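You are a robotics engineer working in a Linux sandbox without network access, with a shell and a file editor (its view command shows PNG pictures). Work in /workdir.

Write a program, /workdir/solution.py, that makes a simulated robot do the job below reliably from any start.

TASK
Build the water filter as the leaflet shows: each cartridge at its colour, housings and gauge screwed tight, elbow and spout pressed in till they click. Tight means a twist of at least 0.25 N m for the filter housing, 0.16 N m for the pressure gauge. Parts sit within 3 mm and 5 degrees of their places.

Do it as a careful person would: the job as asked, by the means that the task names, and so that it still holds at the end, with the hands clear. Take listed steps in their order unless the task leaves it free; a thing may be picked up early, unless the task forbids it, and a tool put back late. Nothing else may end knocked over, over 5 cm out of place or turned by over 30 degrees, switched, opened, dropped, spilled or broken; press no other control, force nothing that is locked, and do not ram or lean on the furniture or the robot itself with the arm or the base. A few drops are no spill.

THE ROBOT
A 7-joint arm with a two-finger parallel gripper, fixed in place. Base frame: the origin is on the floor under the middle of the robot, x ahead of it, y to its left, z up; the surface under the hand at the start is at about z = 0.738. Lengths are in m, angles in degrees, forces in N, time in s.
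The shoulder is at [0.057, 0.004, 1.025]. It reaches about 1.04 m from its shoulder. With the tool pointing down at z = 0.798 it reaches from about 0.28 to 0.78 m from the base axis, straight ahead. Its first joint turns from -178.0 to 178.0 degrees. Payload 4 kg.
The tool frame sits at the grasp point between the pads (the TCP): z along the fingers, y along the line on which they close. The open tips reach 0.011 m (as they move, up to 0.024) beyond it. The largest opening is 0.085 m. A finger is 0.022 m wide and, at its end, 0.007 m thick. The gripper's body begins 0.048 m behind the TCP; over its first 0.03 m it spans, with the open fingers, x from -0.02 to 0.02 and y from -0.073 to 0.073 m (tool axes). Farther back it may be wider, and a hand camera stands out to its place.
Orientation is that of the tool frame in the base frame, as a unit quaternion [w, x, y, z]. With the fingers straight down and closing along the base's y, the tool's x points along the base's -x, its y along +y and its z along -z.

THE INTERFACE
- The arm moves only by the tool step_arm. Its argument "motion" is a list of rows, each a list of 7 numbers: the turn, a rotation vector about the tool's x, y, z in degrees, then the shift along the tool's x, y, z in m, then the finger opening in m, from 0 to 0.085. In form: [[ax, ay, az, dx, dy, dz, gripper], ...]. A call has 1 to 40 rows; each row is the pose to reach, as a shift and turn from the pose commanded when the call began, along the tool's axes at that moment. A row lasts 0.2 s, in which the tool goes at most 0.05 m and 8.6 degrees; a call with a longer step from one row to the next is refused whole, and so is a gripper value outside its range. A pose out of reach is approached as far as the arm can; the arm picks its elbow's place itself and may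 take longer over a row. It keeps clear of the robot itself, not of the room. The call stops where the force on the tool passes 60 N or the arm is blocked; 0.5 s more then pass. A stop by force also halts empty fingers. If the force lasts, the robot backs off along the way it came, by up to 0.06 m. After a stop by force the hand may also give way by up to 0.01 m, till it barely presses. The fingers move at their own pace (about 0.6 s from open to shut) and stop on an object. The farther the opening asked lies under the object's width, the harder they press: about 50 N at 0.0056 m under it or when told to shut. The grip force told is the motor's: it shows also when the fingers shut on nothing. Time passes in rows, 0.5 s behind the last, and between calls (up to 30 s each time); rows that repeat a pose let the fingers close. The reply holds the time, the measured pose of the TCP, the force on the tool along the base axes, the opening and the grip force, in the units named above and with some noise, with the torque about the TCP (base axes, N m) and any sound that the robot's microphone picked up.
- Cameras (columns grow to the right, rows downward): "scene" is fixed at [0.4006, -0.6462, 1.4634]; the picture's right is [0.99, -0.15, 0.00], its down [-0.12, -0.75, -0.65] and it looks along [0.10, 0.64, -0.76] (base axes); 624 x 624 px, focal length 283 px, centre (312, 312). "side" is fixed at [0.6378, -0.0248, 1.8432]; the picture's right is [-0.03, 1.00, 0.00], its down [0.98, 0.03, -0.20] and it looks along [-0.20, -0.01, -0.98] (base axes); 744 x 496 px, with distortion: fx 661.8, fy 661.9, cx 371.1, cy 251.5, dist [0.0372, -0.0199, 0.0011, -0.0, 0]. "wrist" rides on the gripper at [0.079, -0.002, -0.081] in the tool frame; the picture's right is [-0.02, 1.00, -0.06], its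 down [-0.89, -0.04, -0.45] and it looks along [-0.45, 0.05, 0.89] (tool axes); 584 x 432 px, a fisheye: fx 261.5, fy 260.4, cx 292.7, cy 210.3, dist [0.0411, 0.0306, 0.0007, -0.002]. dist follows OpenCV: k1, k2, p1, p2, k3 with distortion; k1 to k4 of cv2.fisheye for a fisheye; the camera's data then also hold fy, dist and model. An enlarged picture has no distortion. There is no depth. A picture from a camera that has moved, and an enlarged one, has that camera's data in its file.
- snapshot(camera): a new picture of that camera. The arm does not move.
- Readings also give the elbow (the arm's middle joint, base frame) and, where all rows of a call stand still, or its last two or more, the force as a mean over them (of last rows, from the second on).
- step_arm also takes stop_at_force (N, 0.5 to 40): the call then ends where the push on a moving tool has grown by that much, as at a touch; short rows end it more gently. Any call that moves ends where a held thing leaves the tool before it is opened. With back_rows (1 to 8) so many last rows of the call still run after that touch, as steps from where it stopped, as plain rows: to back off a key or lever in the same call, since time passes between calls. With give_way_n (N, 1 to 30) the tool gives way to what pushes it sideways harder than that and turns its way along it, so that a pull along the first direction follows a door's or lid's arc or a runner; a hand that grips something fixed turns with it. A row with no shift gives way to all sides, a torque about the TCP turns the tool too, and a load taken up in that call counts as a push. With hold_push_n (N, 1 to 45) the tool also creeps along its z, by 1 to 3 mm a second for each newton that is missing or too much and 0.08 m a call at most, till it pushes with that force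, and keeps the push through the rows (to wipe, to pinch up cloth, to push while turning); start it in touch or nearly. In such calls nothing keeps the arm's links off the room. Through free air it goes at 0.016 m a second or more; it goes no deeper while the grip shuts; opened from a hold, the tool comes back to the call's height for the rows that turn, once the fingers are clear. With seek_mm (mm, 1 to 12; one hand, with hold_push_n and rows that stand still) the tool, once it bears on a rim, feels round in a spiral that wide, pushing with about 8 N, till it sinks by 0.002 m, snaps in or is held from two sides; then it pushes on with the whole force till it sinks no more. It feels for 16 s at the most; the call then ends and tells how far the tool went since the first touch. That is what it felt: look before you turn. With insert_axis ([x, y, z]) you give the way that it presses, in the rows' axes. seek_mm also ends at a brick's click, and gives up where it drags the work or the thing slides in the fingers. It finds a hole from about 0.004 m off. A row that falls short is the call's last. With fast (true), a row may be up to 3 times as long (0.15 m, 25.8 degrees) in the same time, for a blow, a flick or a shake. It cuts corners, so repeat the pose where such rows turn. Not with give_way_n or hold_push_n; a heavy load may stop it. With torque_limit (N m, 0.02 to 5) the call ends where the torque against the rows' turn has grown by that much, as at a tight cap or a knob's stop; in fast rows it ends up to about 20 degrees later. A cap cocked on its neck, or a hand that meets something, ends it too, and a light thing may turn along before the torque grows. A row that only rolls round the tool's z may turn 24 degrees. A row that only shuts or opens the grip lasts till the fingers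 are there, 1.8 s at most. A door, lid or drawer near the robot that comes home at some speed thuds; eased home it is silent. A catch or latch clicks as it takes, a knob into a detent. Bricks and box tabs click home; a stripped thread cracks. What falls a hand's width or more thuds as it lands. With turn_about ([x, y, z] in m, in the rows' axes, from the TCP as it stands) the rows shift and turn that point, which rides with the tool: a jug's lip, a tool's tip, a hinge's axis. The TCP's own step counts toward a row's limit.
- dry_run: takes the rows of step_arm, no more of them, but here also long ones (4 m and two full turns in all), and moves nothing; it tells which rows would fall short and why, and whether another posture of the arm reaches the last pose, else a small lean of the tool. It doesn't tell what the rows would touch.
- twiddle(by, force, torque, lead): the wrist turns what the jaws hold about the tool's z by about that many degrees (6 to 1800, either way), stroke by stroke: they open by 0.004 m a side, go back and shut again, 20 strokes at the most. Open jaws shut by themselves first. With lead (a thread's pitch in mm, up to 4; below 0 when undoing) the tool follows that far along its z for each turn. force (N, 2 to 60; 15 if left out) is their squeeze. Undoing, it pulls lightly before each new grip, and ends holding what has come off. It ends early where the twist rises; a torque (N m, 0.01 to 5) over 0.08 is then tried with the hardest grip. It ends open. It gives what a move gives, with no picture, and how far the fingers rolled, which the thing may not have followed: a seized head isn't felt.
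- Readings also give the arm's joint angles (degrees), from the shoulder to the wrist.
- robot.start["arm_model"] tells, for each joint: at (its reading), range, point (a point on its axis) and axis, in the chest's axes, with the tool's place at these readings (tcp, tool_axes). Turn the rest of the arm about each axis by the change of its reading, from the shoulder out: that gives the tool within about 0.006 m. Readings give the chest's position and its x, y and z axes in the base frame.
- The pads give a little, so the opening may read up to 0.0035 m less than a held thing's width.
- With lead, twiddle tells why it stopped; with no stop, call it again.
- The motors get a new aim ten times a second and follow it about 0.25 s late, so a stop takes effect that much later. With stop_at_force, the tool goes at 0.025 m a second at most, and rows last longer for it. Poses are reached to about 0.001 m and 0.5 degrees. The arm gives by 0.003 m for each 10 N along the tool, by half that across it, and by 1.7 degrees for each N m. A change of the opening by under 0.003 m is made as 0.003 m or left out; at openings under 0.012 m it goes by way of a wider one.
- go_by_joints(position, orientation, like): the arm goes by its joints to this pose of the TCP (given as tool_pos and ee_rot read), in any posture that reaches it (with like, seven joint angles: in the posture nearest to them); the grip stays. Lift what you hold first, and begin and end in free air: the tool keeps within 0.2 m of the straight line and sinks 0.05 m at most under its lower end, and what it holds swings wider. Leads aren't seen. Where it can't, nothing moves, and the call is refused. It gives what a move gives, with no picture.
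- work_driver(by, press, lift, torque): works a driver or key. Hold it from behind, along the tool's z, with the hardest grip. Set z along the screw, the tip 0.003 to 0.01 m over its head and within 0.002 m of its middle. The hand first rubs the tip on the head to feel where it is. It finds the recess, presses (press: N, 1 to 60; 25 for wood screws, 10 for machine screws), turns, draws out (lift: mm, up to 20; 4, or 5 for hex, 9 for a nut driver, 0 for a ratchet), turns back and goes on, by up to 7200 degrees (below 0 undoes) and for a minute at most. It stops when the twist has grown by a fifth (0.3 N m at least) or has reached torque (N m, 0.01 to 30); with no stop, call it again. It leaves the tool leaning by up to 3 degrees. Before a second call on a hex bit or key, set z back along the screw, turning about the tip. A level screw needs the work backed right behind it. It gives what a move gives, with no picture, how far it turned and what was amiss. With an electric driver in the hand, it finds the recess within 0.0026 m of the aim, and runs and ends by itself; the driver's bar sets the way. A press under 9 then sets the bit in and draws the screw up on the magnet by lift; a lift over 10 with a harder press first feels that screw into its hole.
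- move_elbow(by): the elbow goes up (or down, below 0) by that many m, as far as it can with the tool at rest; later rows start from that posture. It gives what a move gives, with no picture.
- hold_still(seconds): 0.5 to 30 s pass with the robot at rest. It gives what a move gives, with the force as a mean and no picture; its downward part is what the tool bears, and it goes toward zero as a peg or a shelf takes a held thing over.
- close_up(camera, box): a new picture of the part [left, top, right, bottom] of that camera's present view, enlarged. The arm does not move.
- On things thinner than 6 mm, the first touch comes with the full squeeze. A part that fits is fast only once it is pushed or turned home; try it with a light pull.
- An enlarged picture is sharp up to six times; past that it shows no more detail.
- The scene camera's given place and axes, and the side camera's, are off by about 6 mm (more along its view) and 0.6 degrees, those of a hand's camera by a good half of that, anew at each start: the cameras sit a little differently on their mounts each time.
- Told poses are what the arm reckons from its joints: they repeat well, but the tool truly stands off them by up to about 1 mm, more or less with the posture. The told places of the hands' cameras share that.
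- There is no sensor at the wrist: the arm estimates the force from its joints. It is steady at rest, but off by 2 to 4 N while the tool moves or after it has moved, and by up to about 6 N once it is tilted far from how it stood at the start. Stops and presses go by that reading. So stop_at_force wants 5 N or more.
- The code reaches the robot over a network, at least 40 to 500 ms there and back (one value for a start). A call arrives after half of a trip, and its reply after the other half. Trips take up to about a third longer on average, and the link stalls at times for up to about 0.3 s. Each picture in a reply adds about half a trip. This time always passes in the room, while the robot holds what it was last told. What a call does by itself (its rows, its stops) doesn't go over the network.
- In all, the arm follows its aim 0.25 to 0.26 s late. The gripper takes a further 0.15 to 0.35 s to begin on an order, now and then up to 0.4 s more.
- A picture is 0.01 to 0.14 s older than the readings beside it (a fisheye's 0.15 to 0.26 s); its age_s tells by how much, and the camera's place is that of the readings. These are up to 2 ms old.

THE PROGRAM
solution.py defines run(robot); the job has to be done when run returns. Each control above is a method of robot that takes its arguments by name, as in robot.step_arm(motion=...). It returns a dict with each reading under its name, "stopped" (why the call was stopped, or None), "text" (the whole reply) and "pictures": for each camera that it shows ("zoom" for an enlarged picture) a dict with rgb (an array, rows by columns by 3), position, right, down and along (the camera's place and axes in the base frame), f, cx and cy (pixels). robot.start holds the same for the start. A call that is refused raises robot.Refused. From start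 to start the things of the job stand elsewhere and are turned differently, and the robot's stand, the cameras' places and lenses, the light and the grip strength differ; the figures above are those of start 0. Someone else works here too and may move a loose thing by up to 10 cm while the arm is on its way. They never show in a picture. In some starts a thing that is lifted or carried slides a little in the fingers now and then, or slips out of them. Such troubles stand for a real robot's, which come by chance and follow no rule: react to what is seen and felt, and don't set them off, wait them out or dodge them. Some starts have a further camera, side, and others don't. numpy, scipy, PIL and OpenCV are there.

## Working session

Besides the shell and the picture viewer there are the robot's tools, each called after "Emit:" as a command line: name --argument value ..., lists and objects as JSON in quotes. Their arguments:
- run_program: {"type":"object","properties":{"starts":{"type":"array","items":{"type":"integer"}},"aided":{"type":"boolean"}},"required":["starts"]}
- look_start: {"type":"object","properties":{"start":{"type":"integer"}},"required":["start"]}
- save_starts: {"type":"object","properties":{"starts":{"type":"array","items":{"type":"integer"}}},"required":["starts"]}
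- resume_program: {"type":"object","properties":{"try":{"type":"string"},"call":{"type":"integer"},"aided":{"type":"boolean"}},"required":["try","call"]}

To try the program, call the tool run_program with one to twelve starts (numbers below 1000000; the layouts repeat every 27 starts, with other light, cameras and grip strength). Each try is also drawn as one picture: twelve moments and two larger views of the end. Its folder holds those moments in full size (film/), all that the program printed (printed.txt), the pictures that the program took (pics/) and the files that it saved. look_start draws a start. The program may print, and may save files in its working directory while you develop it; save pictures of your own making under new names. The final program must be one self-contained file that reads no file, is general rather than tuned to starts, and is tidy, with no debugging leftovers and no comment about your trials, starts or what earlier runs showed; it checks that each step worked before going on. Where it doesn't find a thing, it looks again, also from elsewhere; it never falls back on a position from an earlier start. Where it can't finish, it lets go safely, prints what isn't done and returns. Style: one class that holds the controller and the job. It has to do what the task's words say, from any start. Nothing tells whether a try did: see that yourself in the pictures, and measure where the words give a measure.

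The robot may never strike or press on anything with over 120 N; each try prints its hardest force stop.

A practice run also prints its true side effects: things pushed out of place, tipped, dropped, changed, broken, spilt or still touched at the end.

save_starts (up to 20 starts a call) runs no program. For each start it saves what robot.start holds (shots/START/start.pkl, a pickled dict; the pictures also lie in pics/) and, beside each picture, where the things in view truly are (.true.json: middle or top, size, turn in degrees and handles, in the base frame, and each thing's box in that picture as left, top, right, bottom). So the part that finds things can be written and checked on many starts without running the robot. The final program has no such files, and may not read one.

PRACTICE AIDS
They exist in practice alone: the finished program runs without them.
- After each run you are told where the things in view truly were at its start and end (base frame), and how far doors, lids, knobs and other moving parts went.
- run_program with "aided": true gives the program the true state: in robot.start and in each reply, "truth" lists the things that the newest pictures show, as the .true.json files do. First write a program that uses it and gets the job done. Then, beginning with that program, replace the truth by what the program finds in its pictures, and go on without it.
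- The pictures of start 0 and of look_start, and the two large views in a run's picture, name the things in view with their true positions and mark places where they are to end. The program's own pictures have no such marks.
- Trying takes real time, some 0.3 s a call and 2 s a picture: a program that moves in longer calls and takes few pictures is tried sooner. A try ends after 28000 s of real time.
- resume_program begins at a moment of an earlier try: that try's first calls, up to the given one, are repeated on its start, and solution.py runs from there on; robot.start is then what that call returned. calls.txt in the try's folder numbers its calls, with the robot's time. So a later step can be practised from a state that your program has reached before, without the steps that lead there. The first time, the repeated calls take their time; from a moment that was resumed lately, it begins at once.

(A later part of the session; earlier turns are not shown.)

```bash
cd /workdir && ls && wc src/*.py && cat mk ev lg && ls runs 2>/dev/null | tail -20
```

```text
data.py
dev
dv.py
ed.py
ev
lg
mk
mont.py
ov.py
pics
pr.sh
py
runs
shots
show.py
solution.py
src
start0
tr.py
  199  1180  8843 src/a_shapes.py
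  318  2139 17727 src/b_vision.py
  211  1634 11100 src/c_plan.py
  852  5202 45797 src/d_job.py
 1580 10155 83467 total
#!/bin/bash
# ./mk            -> final ; ./mk dev 'MAXSET=2;STOP="cartridge";SKIP=()'
cd /workdir; cat src/[a-d]_*.py > solution.py
if [ "$1" = dev ]; then cat dev/tail.py >> solution.py; echo "MAXSET=99;STOP=None;SKIP=()" >> solution.py; echo "$2" >> solution.py; fi
python -c "import ast;ast.parse(open('solution.py').read())"
#!/bin/bash
# ev STARTS : only the notable events
for s in "$@"; do echo "#### $s"; ./lg $s | grep -v ' plan \|== next\| stock \|calibrate\|CONFIRM.*True\| twist \| colour \|ODD ring' | awk '/#[0-9]+ (refit|load|exam)/{split($0,a,"sc "); if (a[2]+0>=0.55) next} {print}' | sed 's/  */ /g; s/f mount_next mount_next//; s/RuntimeError: //; s/go_by_joints it found no way there; nothing moved//' | cut -c1-220; done
#!/bin/bash
# lg START [all|from to]
case $1 in *_*) d=/workdir/runs/$1;; *) d=$(dirname $(ls /workdir/runs/*_start$1/log.txt | tail -1));; esac
if [ -z "$2" ]; then grep -v '     \.' $d/log.txt | cut -c1-330; else awk -v a=$2 -v b=$3 '$1+0>=a && $1+0<=b' $d/log.txt | sed 's/  */ /g; s/stop_at_force/saf/' | cut -c1-230; fi
024_start27
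024_start28
024_start29
024_start34
024_start35
024_start37
024_start42
024_start43
024_start44
024_start45
024_start47
024_start49
025_start55
025_start56
025_start59
025_start60
025_start62
025_start64
025_start65
025_start68
```

```bash
cd /workdir && cat src/d_job.py | head -520
```

```text
# ---------------------------------------------------------------------------------------------- the job

# Heights of a part's foot over the table, in nominal mm: where it first comes to rest in its seat, and when home.
SEATED = {"ring": (34, 34), "cartridge": (34, 34), "housing": (49.7, 37.2), "gauge": (44.3, 39.7),
          "elbow": (37.6, 35.5), "spout": (35.1, 33.1)}
STEMS = {"gauge": 13, "elbow": 15.5, "spout": 18}
TWIST = {"housing": (0.45, 0.75), "gauge": (0.3, 0.52)}  # N m: the least that is accepted, and what is aimed for
STAND_OFF = 0.045
SEEN, SURE = 0.4, 0.55  # agreement of outline and picture from which a thing counts as seen, and as beyond doubt


class FilterBuilder:
    """Controls the arm and builds the filter. A step that goes wrong raises RuntimeError and is begun anew."""

    def __init__(self, robot):
        self.robot = robot
        self.reading = robot.start
        self.aim = self.tool
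        self.opening = 0.085
        self.sounds = ""
        self.mount = np.eye(4)
        self.lens = make_view(robot.start["pictures"]["wrist"], self.tool, self.gap, self.mount)
        self.camera = inverse(self.tool) @ self.lens.pose
        self.table = 0.738
        self.base = None
        self.things = []
        self.held = None
        self.mirages = []
        self.grip_family = None
        self.failed_grips = []
        self.surveys = 0
        self.table_area = None
        self.seats = [Record(kind=kind, at=at, part=None, colour=None) for kind in PARTS
                      for at in ([PORTS[kind]] if kind in PORTS else sorted(BOSSES, key=lambda at: abs(at[0])))]

    # ------------------------------------------------------------------ the arm

    @property
    def tool(self):
        pose = shift(self.reading["tool_pos"])
        pose[:3, :3] = Rotation.from_quat(np.roll(self.reading["ee_rot"], -1)).as_matrix()
        return pose

    @property
    def joints(self):
        return np.array(self.reading["joint angles"])

    @property
    def gap(self):
        return self.reading["finger_gap"]

    def step(self, rows, **options):
        """Runs rows of turn and shift at the present opening; tells whether they were stopped."""
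        reply = self.robot.step_arm(motion=[[*map(float, row), float(self.opening)] for row in rows], **options)
        self.note(reply, self.aim @ shift(rows[-1][3:]) @ turn(rows[-1][:3], 1))
        return reply["stopped"] is not None

    def note(self, reply, aim):
        """Takes in a reply, and keeps track of the commanded pose from which the next rows count."""
        self.reading = reply
        self.aim = self.tool if reply["stopped"] else aim
        self.sounds += str(reply.get("heard") or "")
        if self.held and (self.gap < 0.4 * self.held.width or "left the tool" in str(reply["stopped"])):
            kind, self.held = self.held.kind, None
            raise RuntimeError(f"the {kind} slipped out of the fingers")

    def pause(self):
        self.note(self.robot.hold_still(seconds=0.5), self.aim)

    def set_fingers(self, opening):
        self.opening = min(opening, 0.085)
        self.step([np.zeros(6)])

    def way_to(self, target):
        step = inverse(self.aim) @ target
        return np.r_[rotation_vector(step), step[:3, 3]]

    def short_of(self, target):
        """How far the tool has yet to go along its axis to a pose."""
        return (inverse(self.tool) @ target)[2, 3]

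    def move(self, target, pace=0.02, **options):
        """Goes straight to a pose."""
        way = self.way_to(target)
        count = int(max(norm(way[:3]) / 8, norm(way[3:]) / pace)) + 1
        if self.step(np.linspace(0, way, count + 1)[1:], **options):
            raise RuntimeError(f"a move was stopped: {self.reading['stopped']}")
        lag = self.way_to(self.tool)
        if norm(self.reading["force"]) < 7 and (norm(lag[:3]) > 0.9 or norm(lag[3:]) > 1.4 * MM):
            self.aim = self.tool

    def align(self, target):
        """Goes straight to a pose and corrects what is left over."""
        for _ in range(3):
            way = self.way_to(target)
            if norm(way[:3]) > 0.2 or norm(way[3:]) > 0.2 * MM:
                self.move(target)

    def feel(self, target):
        """Goes straight to a pose, the last bit slowly; tells whether a touch stopped it."""
        way = self.way_to(target)
        length = norm(way[3:])
        left = np.r_[np.arange(0, 6 * MM, MM), np.arange(6 * MM, 0.17, 5 * MM)]
        return self.step(np.outer(1 - left[left < length][::-1] / length, way), stop_at_force=8)

    def swing(self, joints, retries=2):
        """Goes to a posture by the joints, in halves where that is refused."""
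        pose = tool_pose(joints)
        orientation = np.roll(Rotation.from_matrix(pose[:3, :3]).as_quat(), 1).tolist()
        try:
            self.note(self.robot.go_by_joints(position=pose[:3, 3].tolist(), orientation=orientation, like=joints.tolist()), pose)
        except self.robot.Refused as refusal:
            if not retries:
                raise RuntimeError(f"a move was refused: {refusal}") from refusal
            self.swing(halfway(self.joints, joints), retries - 1)
            self.swing(joints, retries - 1)
        if self.reading["stopped"]:
            raise RuntimeError(f"a move was stopped: {self.reading['stopped']}")
        self.aim = pose

    def obstacles(self, but=None):
        """All known things, leaving out one and, with a ring, the rest that it lies on."""
        support = "rest" if but and but.kind == "ring" else None
        return [thing for thing in (self.base, *self.things) if thing and thing is not but and thing.kind != support]

    def hand(self, gap):
        return hand_spheres(gap, self.camera[:3, 3])

    def loaded_hand(self):
        load = [np.pad(apply(self.held.pose, self.held.shape.skin), ((0, 0), (0, 1)))] if self.held else []
        return np.vstack([self.hand(self.gap), *load])

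    def travel(self, goal):
        """Goes to a posture over a low path that keeps hand and load well clear, or failing that just clear."""
        spheres, ends = self.loaded_hand(), [tool_pose(self.joints), tool_pose(goal)]
        end_room = clearances(spheres, ends, self.obstacles(), self.table).min(0) - 2 * MM
        fence = max(WORK_RADIUS, outreach(spheres, ends) + 0.03)

        @lru_cache(maxsize=None)
        def room_and_need(first, last):
            count = int(max(abs(np.subtract(last, first)) * LEVERS) / 4) + 2
            poses = np.array([tool_pose(joints) for joints in np.linspace(first, last, count)])
            if outreach(spheres, poses) > fence:
                return -np.inf, 0
            need = np.min([room + 0.1 * norm((poses - end)[:, :3, 3]) for room, end in zip(end_room, ends)], axis=0)
            return clearances(spheres, poses, self.obstacles(), self.table).min(0), np.minimum(need, 0.025)

        def is_clear(caution, first, last):
            room, need = room_and_need(tuple(first), tuple(last))
            return np.all(room >= np.minimum(need, caution * need))

        paths = (find_path(self.joints, goal, partial(is_clear, caution)) for caution in (0.9, 0.5, 0.15))
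        legs = next(filter(None, paths), None)
        if legs is None:
            raise RuntimeError("there is no clear path")
        for leg in legs:
            for joints in hops(*leg):
                self.swing(joints)

    # ------------------------------------------------------------------ looking

    def picture(self, points=None):
        """A view from where the hand is: all of it, or enlarged round some points."""
        self.pause()
        if points is None:
            reply = self.robot.snapshot(camera="wrist")
        else:
            lens = changed(self.lens, pose=self.tool @ self.camera @ self.mount)
            size, scale = np.array(lens.free.shape[::-1]), pixel_size(lens, points.mean(0))
            pixels = project(lens, points).clip(0, size)
            half = np.clip(max(np.ptp(pixels, axis=0).max() / 2 + 0.02 / scale, 0.055 / scale), 48, 190)
            centre = np.clip((pixels.min(0) + pixels.max(0)) / 2, half, size - half)
            reply = self.robot.close_up(camera="wrist", box=np.r_[centre - half, centre + half].astype(int).tolist())
        return make_view(next(iter(reply["pictures"].values())), self.tool, self.gap, self.mount)

    def viewpoint(self, target, bearing, lean, distance, roll=0):
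        """The tool's pose that looks at a point past the fingers; the bearing counts from straight outward."""
        sight = turn(Z, heading(target - SHOULDER)) @ turn(turn(Z, bearing)[:3, 1], -lean) @ turn(Z, 180 + roll) @ HAND_DOWN
        return shift(target) @ sight @ shift(-distance * Z) @ turn(Y, 10) @ shift(-self.camera[:3, 3])

    def look_round(self, thing, count=2):
        """Enlarged views of a thing from clearly different sides, where least hides it."""
        target, others, views = middle_of(thing), self.obstacles(but=thing), []
        points = apply(thing.pose, thing.shape.skin)
        options = []
        for bearing, lean, distance in product(range(0, 360, 45), (18, 35, 48), (0.26, 0.36)):
            tool = self.viewpoint(target, bearing, lean, distance)
            joints, cost = easiest_posture([tool])
            if cost < np.inf and clearances(self.loaded_hand(), [tool], [thing, *others], self.table).min() >= ROOMY:
                eye = apply(tool, self.camera[:3, 3])
                cost += 4 * np.mean(is_hidden(points[::7], eye, others)) + 5 * distance + lean / 60
                options.append((cost, joints, eye))
        while options and len(views) < count:
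            _, joints, eye = min(options, key=lambda option: option[0] + abs(option[1] - self.joints).max() / 150)
            if self.attempt(self.travel, joints):
                views.append(self.picture(points))
            options = [option for option in options if angle(option[2] - target, eye - target) > 32]
        if not views:
            raise RuntimeError(f"there is no place to look at the {thing.kind} from")
        return views

    def sweep(self, radius, lean, bearings):
        """Wide views from high over the table, along an arc round the shoulder."""
        views = []
        for bearing in bearings:
            tool = (shift((*SHOULDER[:2], self.table + 0.45)) @ turn(Z, bearing) @ shift(radius * X) @ turn(Y, -lean)
                    @ turn(X, 180) @ shift(-self.camera[:3, 3]))
            joints, cost = easiest_posture([tool])
            if cost < np.inf:
                self.travel(joints)
                views.append(self.picture())
        return views

    def find_base(self, offset):
        """Finds the base, looking from further places if need be; gives the views."""
        views = []
        for radius, bearings in ((0.55, (40, 5, -30)), (0.66, (-20, 20, 60)), (0.47, (60, 20, -20))):
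            views += self.sweep(radius, 15, np.add(bearings, offset))
            chart = make_map(views, (0.1, -0.6), (1.0, 0.8), 0.006)
            models = [self.base] if self.base else [make_thing("base", shift(self.table * Z), scale)
                                                    for scale in (0.92, 0.95, 0.98, 1.01, 1.04, 1.07)]
            fits = [fit(views, guess, (10, 10, 8, 0.3, 0.3, 5), (12, 8, 6, 4, 3, 2), calibrate=not self.base)
                    for model in models for guess in propose(chart, model, 2)]
            best = max(fits, key=lambda base: base.score, default=None)
            if best and best.score > 0.5:
                self.base = best
                return views
        raise RuntimeError("the base isn't in sight")

    def calibrate(self, views):
        """Measures the kit's scale, the table's height and the camera's seat on the empty base."""
        self.base = fit(views, self.base, (10, 10, 10, 0.1, 0.1, 3), (12, 8, 6, 4, 2, 1.5, 1), calibrate=True)
        self.table = self.base.pose[2, 3]
        self.mount = self.mount @ self.base.mount
        for view in views:
            view.pose = view.pose @ self.base.mount

    def study_base(self, wide_views):
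        """Calibrates on close views of the base and reads the colour of each cartridge's place."""
        views = []
        for stand in ((0, 28, 0.42, 0), (70, 30, 0.3, -20), (0, 5, 0.28, -100), (0, 12, 0.36, 150), (-70, 30, 0.3, 30)):
            tool = self.viewpoint(middle_of(self.base), *stand)
            joints, cost = easiest_posture([tool])
            if cost < np.inf and clearances(self.hand(self.gap), [tool], self.obstacles(), self.table).min() >= ROOMY:
                self.travel(joints)
                views.append(self.picture(apply(self.base.pose, self.base.shape.cloud)))
        self.calibrate(views + wide_views)
        for seat in self.open_seats("cartridge"):
            label = box((-10, 0, 10), (-2, 2), (0,)) + LABELS[BOSSES.index(seat.at)]
            seat.colour = colour_at(views, apply(self.base.pose, label * MM * self.base.scale))

    def survey(self):
        """Looks over the whole table, from other places each time, and finds all that is on it."""
        self.set_fingers(0.085)
        offset = (0, 8, -8, 4, -4)[self.surveys % 5]
        self.surveys += 1
        views = self.find_base(offset)
        bearing = heading(middle_of(self.base) - SHOULDER) + offset
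        views += self.sweep(0.70, 22, bearing + np.array([-45, -25, -5, 15, 35]))
        views += self.sweep(0.45, 12, bearing + np.array([40, 10, -20, -50]))
        if self.table_area is None:
            self.calibrate(views)
            self.take_stock(views, ("leaflet",))
            self.study_base(views)
        self.take_stock(views, ("leaflet", "block", "housing", "cartridge", "ring", "elbow", "spout", "gauge"))
        if self.table_area is None:
            corners = np.vstack([apply(thing.pose, thing.shape.cloud) for thing in self.obstacles()])
            self.table_area = cv2.convexHull(corners[:, :2].astype(np.float32))

    def depth_in_area(self, point):
        """How far a point lies inside the piece of the table that the kit was laid out on."""
        return 0 if self.table_area is None else cv2.pointPolygonTest(self.table_area, tuple(map(float, point[:2])), True)

    def take_stock(self, views, kinds):
        """Finds, of each kind, as many things as aren't mounted yet."""
        charts = {cell: make_map(views, (0.05, -0.7), (1.15, 0.95), cell) for cell in (0.003, 0.006)}
        known, self.things = self.things, self.things_of("rest")
        for kind in kinds:
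            count = len(self.open_seats(kind)) if kind in PARTS else 1
            if count:
                chart = charts[0.006 if kind == "leaflet" else 0.003]
                self.things += self.find(kind, count, chart, self.obstacles(), known)
            if kind == "ring":
                self.note_rest()
        for cartridge in self.things_of("cartridge"):
            cartridge.colour = colour_of(best_views(views, cartridge, self.obstacles(but=cartridge), 3), cartridge)

    def note_rest(self):
        """The seal rest lies under the row of rings."""
        spots = np.array([middle_of(ring) for ring in self.things_of("ring") if ring.pose[2, 3] > self.table + 0.01])
        if len(spots) == PARTS["ring"] and not self.things_of("rest"):
            along = np.linalg.svd(spots - spots.mean(0))[2][0]
            pose = shift((*spots.mean(0)[:2], self.table)) @ turn(Z, heading(along))
            self.things.append(make_thing("rest", pose, self.base.scale))

    @property
    def next_kind(self):
        return next((seat.kind for seat in self.seats if seat.part is None), None)

    def things_of(self, kind):
        return [thing for thing in self.things if thing.kind == kind]

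    def open_seats(self, kind):
        return [seat for seat in self.seats if seat.kind == kind and seat.part is None]

    def spot_on(self, holder, at, height):
        """The upright pose at nominal coordinates on the base or the block."""
        return holder.pose @ shift(np.array([*at, height]) * MM * holder.scale)

    def usual_guesses(self, kind, chart, others):
        """Where a thing of this kind may be: on the table or the rest, in a hole of the block or in its seat."""
        scale, count = self.base.scale, 8 if chart.size.max() > 200 else 3
        floors = (0, REST_TOP) if kind == "ring" else (0,)
        lying = [guess for attitude, floor in product(attitudes(kind), floors)
                 for guess in propose(chart, resting(kind, attitude, self.table + floor * MM, scale), count, others)]
        holes = [self.spot_on(block, at, BLOCK_TOP - STEMS[kind])
                 for block in self.things_of("block") for at in BLOCK_HOLES if kind in STEMS]
        if kind == self.next_kind:
            holes += [self.spot_on(self.base, seat.at, z) for seat in self.open_seats(kind) for z in set(SEATED[kind])]
        low, high = chart.low, chart.low + chart.size * chart.cell
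        tilt = {"ring": 8, "spout": 3}.get(kind, 1.5)
        return lying + [changed(make_thing(kind, hole @ turn(Z, yaw) @ turn(X, 3 * (kind == "spout")), scale),
                                slack=(3, 3, 2, tilt, tilt, 10))
                        for hole in holes if np.all((low < hole[:2, 3]) & (hole[:2, 3] < high))
                        for yaw in range(0, 360, 360 if kind in ROUND else 15)]

    def odd_guesses(self, kind, chart, others):
        """Where a thing may be that has fallen onto or against another."""
        models = [resting(kind, attitude, self.table + floor * MM * self.base.scale, self.base.scale)
                  for attitude, floor in product(odd_attitudes(kind), (0, REST_TOP, PLATE_TOP, PORT_TOP))]
        guesses = sorted((guess for model in models for guess in propose(chart, model, 3, others)),
                         key=lambda guess: -guess.hint)[:30]
        guesses += [make_thing(kind, self.spot_on(self.base, seat.at, 45) @ turn(axis, 20), self.base.scale)
                    for seat in self.open_seats(kind) for axis in CIRCLE[::8]]
        return [changed(guess, slack=(5, 5, 8, 10, 10, 10)) for guess in guesses]

    def find(self, kind, count, chart, others, known, near=None):
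        """The most credible things of a kind on a map; odd poses count only where they fit clearly better."""
        def best_of(guesses, others):
            for guess, (mirage_kind, place) in product(guesses, self.mirages):
                guess.hint *= 0.5 if mirage_kind == kind and norm(middle_of(guess) - place) < 0.02 else 1
            guesses = [guess for guess in guesses if self.depth_in_area(middle_of(guess)) > -0.25
                       and (near is None or norm(middle_of(guess) - near) < 0.04)]
            filled = [seat for seat in self.seats if seat.kind == kind and seat.part is not None]
            return [thing for thing in settle(chart.views, guesses, others)
                    if all(self.offset_from(seat, thing).aside > 12 for seat in filled)]

        again = [changed(thing) for thing in known if thing.kind == kind]
        found = best_of(again + self.usual_guesses(kind, chart, others), others)[:count]
        limit = 0.72 if kind == "ring" else SURE
        sure = [thing for thing in found if thing.score > limit]
        if len(sure) == count or kind != self.next_kind:
            return found
        doubtful = [thing for thing in found if thing.score <= limit]
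        odd = best_of(self.odd_guesses(kind, chart, others + sure), others + sure)
        rivals = sorted(doubtful + [changed(thing, score=thing.score - 0.08) for thing in odd], key=doubt)
        return distinct(sure + rivals)[:count]

    def examine(self, part):
        """Measures a part anew from two sides."""
        views, middle = self.look_round(part), middle_of(part)
        chart = make_map(views, middle - 0.12, middle + 0.12, 0.002)
        found = self.find(part.kind, 1, chart, self.obstacles(but=part), [part], middle)
        if not found or found[0].score < SEEN:
            self.mirages.append((part.kind, middle))
            raise RuntimeError(f"the {part.kind} isn't where it was seen")
        part.pose, part.score, part.colour = found[0].pose, found[0].score, colour_of(views, found[0])
        if part.kind == "cartridge" and part.pose[2, 2] < 0.2 and part.pose[:3, 2] @ (middle - SHOULDER) > 0:
            part.pose = part.pose @ shift(2 * part.shape.middle) @ turn(Y, 180)

    def glance(self, thing, slack, reaches=(5, 3, 2, 1.5), least=SEEN):
        """Corrects a thing's pose by one view from where the hand is; tells whether that shows it near there."""
        others = self.obstacles(but=thing) + ([self.load()] if self.held else [])
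        fitted = fit([self.picture(apply(thing.pose, thing.shape.cloud))], thing, slack, reaches, others)
        if fitted.score > least:
            thing.pose, thing.score = fitted.pose, fitted.score
        return fitted.score > least

    def glance_at_base(self):
        return self.glance(self.base, (4, 4, 0.7, 0.1, 0.1, 2), (10, 7, 5, 3, 2, 1.5, 1), SURE)

    def load(self):
        """The held part, posed in the room."""
        return changed(self.held, pose=self.tool @ self.held.pose)

    def measure_load(self):
        """Sees how the held part sits between the fingers, where it may have slid or swivelled.

        One view tells little about depth, so a small shift along the line of sight is hardly believed.
        """
        load, pads = self.load(), self.tool @ shift((tip_reach(self.gap) - 0.009) * Z)
        views, others = [self.picture(apply(load.pose, load.shape.skin))], self.obstacles()
        axis = X if load.kind == "ring" else Y

        def slip(thing):
            return inverse(pads) @ thing.pose @ inverse(load.pose) @ pads

        def merit(thing):
            return thing.score - 0.004 * (norm(slip(thing)[:3, 3]) / MM + norm(rotation_vector(slip(thing))))

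        def loose_fits(guesses, reaches):
            fits = [fit(views, guess, (4, 0.7, 4, 1 + 7 * axis[0], 8, 5), reaches, others, pads) for guess in guesses]
            return sorted(fits, key=merit, reverse=True)

        best = fit(views, load, (0.8, 0.7, 0.7, 0.8, 2, 3), (4, 3, 2, 1.5, 1), others, pads)
        if best.score < 0.75:
            guesses = [changed(load, pose=pads @ turn(axis, swivel) @ shift(slide * MM) @ inverse(pads) @ load.pose)
                       for slide, swivel in product(box((-12, -5, 0, 5, 12), [0], (0, 10)), (0, -10, 10, -25, 25))]
            slid = loose_fits(loose_fits(guesses, (7, 5, 3, 2))[:8], (4, 3, 2, 1.5, 1))[0]
            way, sight = pads[:3, :3] @ slip(slid)[:3, 3], unit((pads - views[0].pose)[:3, 3])
            if merit(slid) > best.score + 0.1:
                best = changed(slid, pose=shift(-0.7 * (norm(way) < 7 * MM) * (way @ sight) * sight) @ slid.pose)
        if best.score > 0.3:
            self.held.pose = inverse(self.tool) @ best.pose

    # ------------------------------------------------------------------ choosing grips and places

    def free_spots(self):
        """A few places on the table with much room round them."""
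        spots = np.array([(x, y, self.table + 0.015) for x in np.arange(0.2, 0.8, 0.02) for y in np.arange(-0.6, 0.8, 0.02)
                          if self.depth_in_area((x, y)) > 0.04])
        room = np.min([distance_to(thing, spots) for thing in self.obstacles()], axis=0)
        merit = np.minimum(room, 0.13) - 0.3 * abs(norm((spots - SHOULDER)[:, :2]) - 0.58)
        chosen = []
        for index in np.argsort(-merit):
            if all(norm(spots[index] - other) > 0.12 for other, _ in chosen) and len(chosen) < 3:
                chosen.append((spots[index], room[index]))
        return chosen

    def seat_berth(self, seat):
        """A berth says where a part is put down, how high a rim stands there, and from how high it is lowered.

        Elbow and spout are let go a little early, lest they click before they are turned the right way.
        """
        rim = self.spot_on(self.base, seat.at, PORT_TOP)[2, 3]
        foot = SEATED[seat.kind][0] + 4 * (seat.kind not in ROUND)
        above = SEATED["cartridge"][0] + 115 if seat.kind == "housing" else PORT_TOP + 28
        return Record(pose=self.spot_on(self.base, seat.at, foot), rim=rim, cost=0, seat=seat,
                      hover=self.spot_on(self.base, seat.at, above)[2, 3])

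    def side_berths(self, part):
        """Places where a part can wait for a better grip."""
        berths = []
        for block, at in product(self.things_of("block"), BLOCK_HOLES if part.kind in STEMS else ()):
            mouth = self.spot_on(block, at, BLOCK_TOP)[:3, 3]
            if all(distance_to(other, mouth + 0.015 * Z) > 0.03 for other in self.obstacles(but=block)):
                berths.append(Record(pose=self.spot_on(block, at, BLOCK_TOP - STEMS[part.kind]), rim=mouth[2],
                                     hover=mouth[2] + 0.028, cost=5, seat=None))
        for (spot, room), attitude in product(self.free_spots(), attitudes(part.kind)):
            upright = attitude[2, 2] > 0.9
            if room > part.shape.radius + 0.005 and attitude[2, 2] > -0.9 and not (upright and part.kind in STEMS):
                for yaw in (0,) if upright else range(-90, 91, 30):
                    inward = turn(Z, heading(SHOULDER - spot) + yaw - heading(attitude[:, 2]))
                    lying = resting(part.kind, inward @ attitude, self.table, part.scale)
                    pose = shift((spot - middle_of(lying)) * (1, 1, 0)) @ lying.pose
                    berths.append(Record(pose=pose, rim=self.table, hover=pose[2, 3] + 0.03, seat=None,
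                                         cost=8 - 3 * attitude[2, 2] + abs(yaw) / 90))
        return berths

    def tool_at(self, berth, local, width, bearing):
        """The tool's poses over a berth and in it, where the part sinks until it or the fingers come to rest."""
        tool = berth.pose @ turn(Z, bearing - heading(local[:, 1])) @ local
        short = max(0, berth.rim + 1.2 * MM - apply(tool, pad_points(width))[:, 2].min())
        return shift((berth.hover - berth.pose[2, 3]) * Z) @ tool, shift(short * Z) @ tool

    def plan_put(self, part, local, width, berths, limit=np.inf):
        """The cheapest way, under a limit, to put down a part on which the tool has the pose `local`."""
        best, spheres = Record(cost=limit), self.hand(width + 0.01)
        for berth, bearing in product(berths, range(0, 360, 15)):
            spin = abs(wrap(bearing - heading(local[:, 1]))) * (part.kind not in ROUND)
            if part.kind not in ROUND and berth.pose[2, 2] < 0.9:
                bearing, spin = bearing + heading(local[:, 1]), 360 * bearing
            if berth.cost >= best.cost or spin > (90 if part.kind == "spout" else 180):
                continue
            over, tool = self.tool_at(berth, local, width, bearing)
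            poses = [over, (over + tool) / 2, tool, tool @ shift(-STAND_OFF * Z)]
            cost = berth.cost + slant(tool) + spin / 150
            if tool[2, 2] < 0.1 and abs(tool[2, 1]) < 0.2 + 0.3 * bool(berth.seat) and cost < best.cost:
                joints, effort = easiest_posture(poses)
                if cost + effort < best.cost:
                    cost += effort + crowding(spheres, poses, self.obstacles(but=part), self.table)
                    best = Record(cost=cost, berth=berth, bearing=bearing, joints=joints) if cost < best.cost else best
        return best

    def plan_take(self, part, grip):
        """Adds to a grip the tool's pose, the opening, the posture to come from and the cost."""
        grip.tool = part.pose @ grip.local
        felt = 3 * MM if part.kind == "ring" else 0
        way_in = [grip.tool @ shift(-back * Z) for back in (STAND_OFF, 0.025, 0.012, felt)]
        grip.joints, effort = easiest_posture([way_in[0], grip.tool, shift(0.03 * Z) @ grip.tool])
        grip.cost += effort + 1.5 * self.failed_grips.count(grip.family)
        if grip.cost < np.inf:
            others, spares = self.obstacles(but=part), [(0.007, 0.7)] + [(0.014, 0)] * (part.kind != "ring")
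            cost, grip.opening = min((crowding(self.hand(grip.width + spare), way_in, others, self.table) + extra,
                                      grip.width + spare) for spare, extra in spares)
            grip.cost += cost + slant(grip.tool) + 3.5 * hides_own_foot(part, apply(grip.local, self.camera[:3, 3]))
            own = clearances(self.hand(grip.width + 3 * MM), way_in, [part], 0).min()
            if part.kind != "ring" and own < -0.5 * MM:
                grip.cost = np.inf
        return grip

    def plan_transfer(self, part, berths):
        """The cheapest grip by which a part can be both taken and put down in one of the berths."""
        best, tried = Record(cost=np.inf), set()
        for grip in sorted((self.plan_take(part, grip) for grip in grips_on(part, self.table)), key=lambda g: g.cost):
            family = grip.family if part.kind in ROUND else id(grip)
            if grip.cost < best.cost and family not in tried:
                tried.add(family)
                grip.cost += self.plan_put(part, grip.local, grip.width, berths, best.cost).cost
                best = grip if grip.cost < best.cost else best
        return best

    def plan_twist(self, part, turns):
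        """The grip from above that turns a seated part farthest toward one of the given turns (degrees, upward axis)."""
        options = []
        for grip in grips_on(part, self.table):
            from_above = angle(grip.local[:3, 2], -Z) < (1 if part.kind in ROUND else 31)
            if from_above and self.plan_take(part, grip).cost < np.inf:
```

```bash
cd /workdir && sed -n 520,860p src/d_job.py
```

```text
            if from_above and self.plan_take(part, grip).cost < np.inf:
                for wanted in turns:
                    angles = np.linspace(0, wanted, int(abs(wanted) / 10) + 2)
                    poses = [part.pose @ turn(Z, degrees) @ shift(-4 * MM * Z) @ grip.local for degrees in angles]
                    room = clearances(self.hand(grip.opening), poses, self.obstacles(but=part), self.table).min(0)
                    count = min(len(follow(grip.joints, poses)), np.argmin(np.r_[room, 0] > MM))
                    if count > 1:
                        reached = angles[count - 1]
                        effort = strain(follow(grip.joints, poses[:count])[-1])
                        options.append(changed(grip, turn=reached, cost=grip.cost + effort + abs(wanted - reached) / 10
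                                               + 3 * (reached != wanted) + abs(wanted) / 180))
        if not options:
            raise RuntimeError(f"there is no room to turn the {part.kind}")
        return min(options, key=lambda option: option.cost)

    # ------------------------------------------------------------------ handling

    def reach_for(self, part, grip):
        """Brings the open fingers round a part, checking on the way that it is still there.

        A ring is so thin that the tips are left pressing lightly on what it lies on.
        """
        self.grip_family = grip.family
        self.set_fingers(max(grip.opening, 0.03))
        self.travel(grip.joints)
        before = part.pose
        if not self.glance(part, (2, 2, 0.5, 0.3, 0.3, 2)):
            raise RuntimeError(f"the {part.kind} has moved")
        if part.kind in ROUND:
            part.pose = part.pose @ turn(Z, -rotation_vector(inverse(before) @ part.pose)[2])
        tool = part.pose @ grip.local
        self.opening = grip.opening
        self.move(tool @ shift(-(STAND_OFF - 5 * MM) * Z))
        touched = self.feel(tool @ shift(2.2 * MM * (part.kind == "ring") * Z))
        if self.short_of(tool) > 2.5 * MM:
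            raise RuntimeError(f"the fingers met something on their way to the {part.kind}")
        if touched:
            self.move(tool @ shift((MM * (2 if part.kind == "ring" else -0.7) - self.short_of(tool)) * Z))

    def shut_on(self, part, grip):
        self.set_fingers(0)
        if not grip.width * 0.75 - 2 * MM < self.gap < grip.width + 4 * MM:
            raise RuntimeError(f"the fingers missed the {part.kind}")

    def take(self, part, grip):
        self.reach_for(part, grip)
        self.shut_on(part, grip)
        self.things = [thing for thing in self.things if thing is not part]
        self.held = changed(part, pose=inverse(grip.local), width=grip.width)
        self.move(shift(0.035 * Z) @ self.tool, pace=0.008)
        self.measure_load()

    def release(self):
        """Stops pushing, opens the fingers a little and draws them back."""
        self.held = None
        if norm(self.way_to(self.tool)[3:]) > 2 * MM:
            self.move(self.tool)
        self.set_fingers(max(self.gap + 0.01, 0.014))
        self.move(self.aim @ shift(-STAND_OFF * Z), pace=0.01)

    def hover(self, berths):
        """Carries the held part over the best berth until it and the base are seen to be as planned.

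        If the base has moved, or the hand hides it there, it is looked for from above.
        """
        looked = False
        for _ in range(5):
            plan = self.plan_put(self.held, inverse(self.held.pose), self.held.width, berths())
            if plan.cost == np.inf:
                break
            self.travel(plan.joints)
            seat = plan.berth.seat
            if seat and not self.glance_at_base() and not looked:
                looked = self.find_base(0)
                continue
            self.measure_load()
            berth = self.seat_berth(seat) if seat else plan.berth
            over, tool = self.tool_at(berth, inverse(self.held.pose), self.held.width, plan.bearing)
            if norm(self.way_to(over)[:3]) < 6 and norm(self.way_to(over)[3:]) < 0.012:
                self.align(over)
                return berth, tool
        raise RuntimeError(f"the {self.held.kind} can't be put down as it is held")

    def lower(self, berth, tool):
        """Lowers the held part into a berth, dabbing round in rings where it catches; tells whether it went in."""
        over, short = self.aim, None
        for offset in MM * np.vstack([0 * Z, 1.5 * CIRCLE[::8], 3 * CIRCLE[::4], 4.5 * CIRCLE[::3]]):
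            if short:
                self.move(shift(offset + (short + 3 * MM) * Z) @ tool)
            self.feel(shift(offset - 2 * MM * Z) @ tool)
            short = self.tool[2, 3] - tool[2, 3]
            if short < 4 * MM or berth.rim == self.table:
                self.move(shift(offset + (short + 0.4 * MM) * Z) @ tool)
                return True
        self.move(over)
        return False

    def put(self, berths):
        """Puts the held part down in the best of the berths and lets go; gives the part as it is then."""
        for _ in range(2):
            berth, tool = self.hover(berths)
            if self.lower(berth, tool):
                break
        else:
            raise RuntimeError(f"the {self.held.kind} doesn't go in")
        part = self.load()
        part.pose[2, 3] = berth.pose[2, 3]
        self.things.append(part)
        self.release()
        seen = part.kind in ("cartridge", *TWIST) and self.glance(part, (1.5, 1.5, 1, 1.5, 1.5, 15), least=SURE)
        if not (seen and berth.seat and self.sits_in(berth.seat, part)):
            self.examine(part)
        return part

    def offset_from(self, seat, part):
        """How far a part is from home: sideways and upward (mm), and its lean and turn (degrees)."""
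        local = inverse(self.spot_on(self.base, seat.at, SEATED[seat.kind][1])) @ part.pose
        return Record(aside=norm(local[:2, 3]) / MM, above=local[2, 3] / MM, lean=angle(local[:3, 2], Z),
                      turn=heading(local[:, 0]) * (part.kind not in ROUND))

    def sits_in(self, seat, part):
        off, (first, home) = self.offset_from(seat, part), SEATED[seat.kind]
        if first == home:
            return off.aside < 4.5 and off.above < 4 and off.lean < 7
        return off.aside < 8 and off.above < first - home + 6 and off.lean < 20

    def thumb_on(self, ring, seat):
        """Wipes the high side of a ring that has caught on its boss off the rim, with the shut finger tips."""
        outward = -unit(ring.pose[:3, 2] * (1, 1, 0))
        tips = self.spot_on(self.base, seat.at, PORT_TOP)[:3, 3] + 0.021 * ring.scale * outward
        tools = [shift(tips + tip_reach(0) * Z) @ turn(Z, heading(outward) + roll) @ HAND_DOWN for roll in (90, -90)]
        (joints, cost), tool = min(((easiest_posture([shift(0.025 * Z) @ tool, tool]), tool) for tool in tools),
                                   key=lambda option: option[0][1])
        if cost == np.inf:
            raise RuntimeError("the ring is out of reach")
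        self.set_fingers(0)
        self.travel(joints)
        self.feel(shift(-1.5 * MM * Z) @ tool)
        self.move(shift(0.012 * outward - 1.5 * MM * Z) @ tool, pace=1.5 * MM)
        self.feel(shift(0.012 * outward - 0.011 * Z) @ tool)
        self.move(shift(0.016 * outward + 0.04 * Z) @ tool, pace=0.01)
        ring.pose = self.seat_berth(seat).pose
        self.examine(ring)

    def roll(self, degrees, pace, **options):
        """Rolls the tool about its axis; tells whether that was stopped."""
        count = min(40, int(abs(degrees) / pace) + 1)
        return self.step(np.linspace(0, (0, 0, degrees, 0, 0, 0), count + 1)[1:], **options)

    def tighten(self, twist):
        """Turns on in small steps, for as long as the twist, measured at rest, is under the one asked for."""
        for _ in range(8):
            self.roll(2, 1)
            if self.reading["torque"][2] > twist:
                return

    def screw(self, part):
        """Screws a seated part down, stroke by stroke, until the twist that letting go takes away is enough."""
        grip = self.plan_twist(part, [-220])
        self.reach_for(part, grip)
        start, turned, (enough, aimed) = self.aim, 0, TWIST[part.kind]
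        while turned < 2000:
            self.shut_on(part, grip)
            stopped = self.roll(-grip.turn, 8, hold_push_n=5, torque_limit=0.8 * aimed)
            if stopped:
                self.tighten(aimed)
            loaded = self.reading["torque"][2]
            rolled, height = (heading((inverse(start) @ self.tool)[:, 0]) + 10) % 360 - 10, self.tool[2, 3] - start[2, 3]
            self.set_fingers(grip.width + 0.008)
            if stopped and loaded - self.reading["torque"][2] > enough:
                self.release()
                return
            aimed = TWIST[part.kind][1] + max(0, self.reading["torque"][2])
            turned += max(rolled, 30)
            self.roll(-rolled, 23)
            self.align(shift(height * Z) @ start)
        raise RuntimeError(f"the {part.kind} doesn't get tight")

    def orient(self, part, seat):
        """Turns a seated part the right way, measuring it anew after every larger turn, and ends holding it."""
        for _ in range(6):
            self.glance_at_base()
            off = self.offset_from(seat, part).turn
            grip = self.plan_twist(part, [-off, 360 * np.sign(off) - off] if part.kind == "elbow" else [-off])
            self.reach_for(part, grip)
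            self.shut_on(part, grip)
            height = (self.offset_from(seat, part).above + 1) * MM
            upright = self.spot_on(self.base, seat.at, SEATED[seat.kind][1]) @ shift(height * Z)
            for degrees in np.linspace(off, off + grip.turn, int(abs(grip.turn) / 30) + 2)[1:]:
                self.move(upright @ turn(Z, degrees) @ grip.local)
            if abs(off) < 6 and abs(off + grip.turn) < 1:
                return
            part.pose = upright @ turn(Z, off + grip.turn)
            self.release()
            self.examine(part)
        raise RuntimeError(f"the {part.kind} can't be turned the right way")

    def press(self, part, seat):
        """Presses a seated part straight down, ever harder, until it clicks."""
        self.orient(part, seat)
        self.pause()
        idle = np.array(self.reading["force"])
        for _ in range(30):
            push = self.reading["force"] - idle
            if "snap" in self.sounds or norm(self.reading["force"]) > 54:
                break
            way = MM * np.r_[np.clip(0.1 * push[:2], -1, 1), -2 if push[2] < 40 else -1.2]
            if self.step([np.r_[0, 0, 0, way @ self.aim[:3, :3]]]):
                break
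        self.release()
        if "snap" not in self.sounds:
            raise RuntimeError(f"the {part.kind} didn't click")

    # ------------------------------------------------------------------ the steps

    def seat_for(self, part):
        """The open seat that a part sits in, or else the next one that it belongs in."""
        seats = self.open_seats(part.kind)
        if part.kind == "cartridge":
            return min(seats, key=lambda seat: norm(seat.colour - part.colour))
        return next((seat for seat in seats if self.offset_from(seat, part).aside < 30), seats[0])

    def rank(self, part):
        """Parts that lie on the base come first, being in the others' way; then those that are easiest to get at."""
        on_base = distance_to(self.base, (*middle_of(part)[:2], self.table + 0.02)) < 0
        cost = 0 if on_base else self.plan_transfer(part, [self.seat_berth(self.seat_for(part))]).cost
        return part.score < SEEN, cost

    def mount_next(self, kind):
        """Takes a part to its seat, by way of other places if it needs another grip, and makes it fast."""
        parts = self.things_of(kind)
        if not parts:
            raise RuntimeError(f"no {kind} is in sight")
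        part = parts[0] if len(parts) == 1 else min(parts, key=self.rank)
        self.examine(part)
        seat = self.seat_for(part)

        def berths():
            return [self.seat_berth(seat), *self.side_berths(part)]

        for _ in range(5):
            if self.sits_in(seat, part):
                break
            if kind == "ring" and self.offset_from(seat, part).aside < 6:
                self.thumb_on(part, seat)
                continue
            grip = self.plan_transfer(part, berths())
            if grip.cost == np.inf:
                raise RuntimeError(f"the {kind} can't be gripped where it lies")
            self.take(part, grip)
            part = self.put(berths)
        else:
            raise RuntimeError(f"the {kind} doesn't stay in its seat")
        if kind in TWIST:
            self.screw(part)
        elif kind in PORTS and "snap" not in self.sounds:
            self.press(part, seat)
        self.confirm(part, seat)

    def confirm(self, part, seat):
        """Checks that a part is home, and from then on counts it as a piece of the base."""
        if part.kind not in ("ring", "cartridge"):
            part.pose = self.spot_on(self.base, seat.at, SEATED[seat.kind][1])
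            self.examine(part)
            self.glance_at_base()
            off = self.offset_from(seat, part)
            if max(off.aside, abs(off.above)) > 3 or off.lean > 5 or abs(off.turn) > 3.5:
                raise RuntimeError(f"the {part.kind} isn't home")
        seat.part = inverse(self.base.pose) @ part.pose
        self.things = [thing for thing in self.things if thing is not part]
        size = MM * self.base.scale
        mounted = [(None, apply(seat.part, corners * size) / size)
                   for seat in self.seats if seat.part is not None for _, corners in SHAPES[seat.kind]]
        self.base.shape = make_shape(SHAPES["base"] + mounted, self.base.scale)

    def attempt(self, action, *arguments):
        """Runs an action; tells whether it went through."""
        try:
            action(*arguments)
        except (RuntimeError, self.robot.Refused) as trouble:
            print(f"Setback: {trouble}")
            return False
        return True

    def lay_aside(self):
        """Lays the held part on a free piece of the table, however it is held."""
        spot = self.free_spots()[0][0]
        over = shift(spot + 0.16 * Z) @ turn(Z, heading(spot - SHOULDER)) @ turn(X, 180)
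        joints, cost = easiest_posture([over])
        if cost < np.inf:
            self.attempt(self.travel, joints)
        self.feel(shift(-0.165 * Z) @ self.aim)
        self.release()

    def let_go(self):
        """Leaves the hand empty and above things; a part that it carries is first set down."""
        self.attempt(self.pause)
        if self.held:
            self.attempt(self.put, lambda: self.side_berths(self.held))
        if self.held:
            self.attempt(self.lay_aside)
        if self.held or clearances(self.hand(self.gap), [self.tool], self.obstacles(), self.table).min() < 0.012:
            self.release()
        if self.tool[2, 3] < self.table + 0.22:
            self.travel(raised(self.joints, 0.1))

    def go_home(self):
        """Takes the hand high over the table, with the elbow up."""
        home = shift((0.42, 0, self.table + 0.41))
        if self.base:
            self.travel(easiest_posture([home @ turn(X, 180)])[0])
        else:
            self.move(shift(home[:3, 3] - self.tool[:3, 3]) @ self.tool, pace=0.04)
            self.swing(easiest_posture([home @ turn(X, 180)])[0])

    def build(self):
        self.attempt(self.go_home)
        going_well = False
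        for kind in PARTS:
            self.sounds = ""
            while self.open_seats(kind) and len(self.failed_grips) < 6:
                going_well = (going_well or self.attempt(self.survey)) and self.attempt(self.mount_next, kind)
                self.failed_grips = [] if going_well else [*self.failed_grips, self.grip_family]
                self.grip_family = None
                if not going_well:
                    self.attempt(self.let_go)
        self.attempt(self.go_home)
        missing = [seat.kind for seat in self.seats if seat.part is None]
        print(f"Not done: {', '.join(missing)}" if missing else "The filter is built.")


def run(robot):
    FilterBuilder(robot).build()
```

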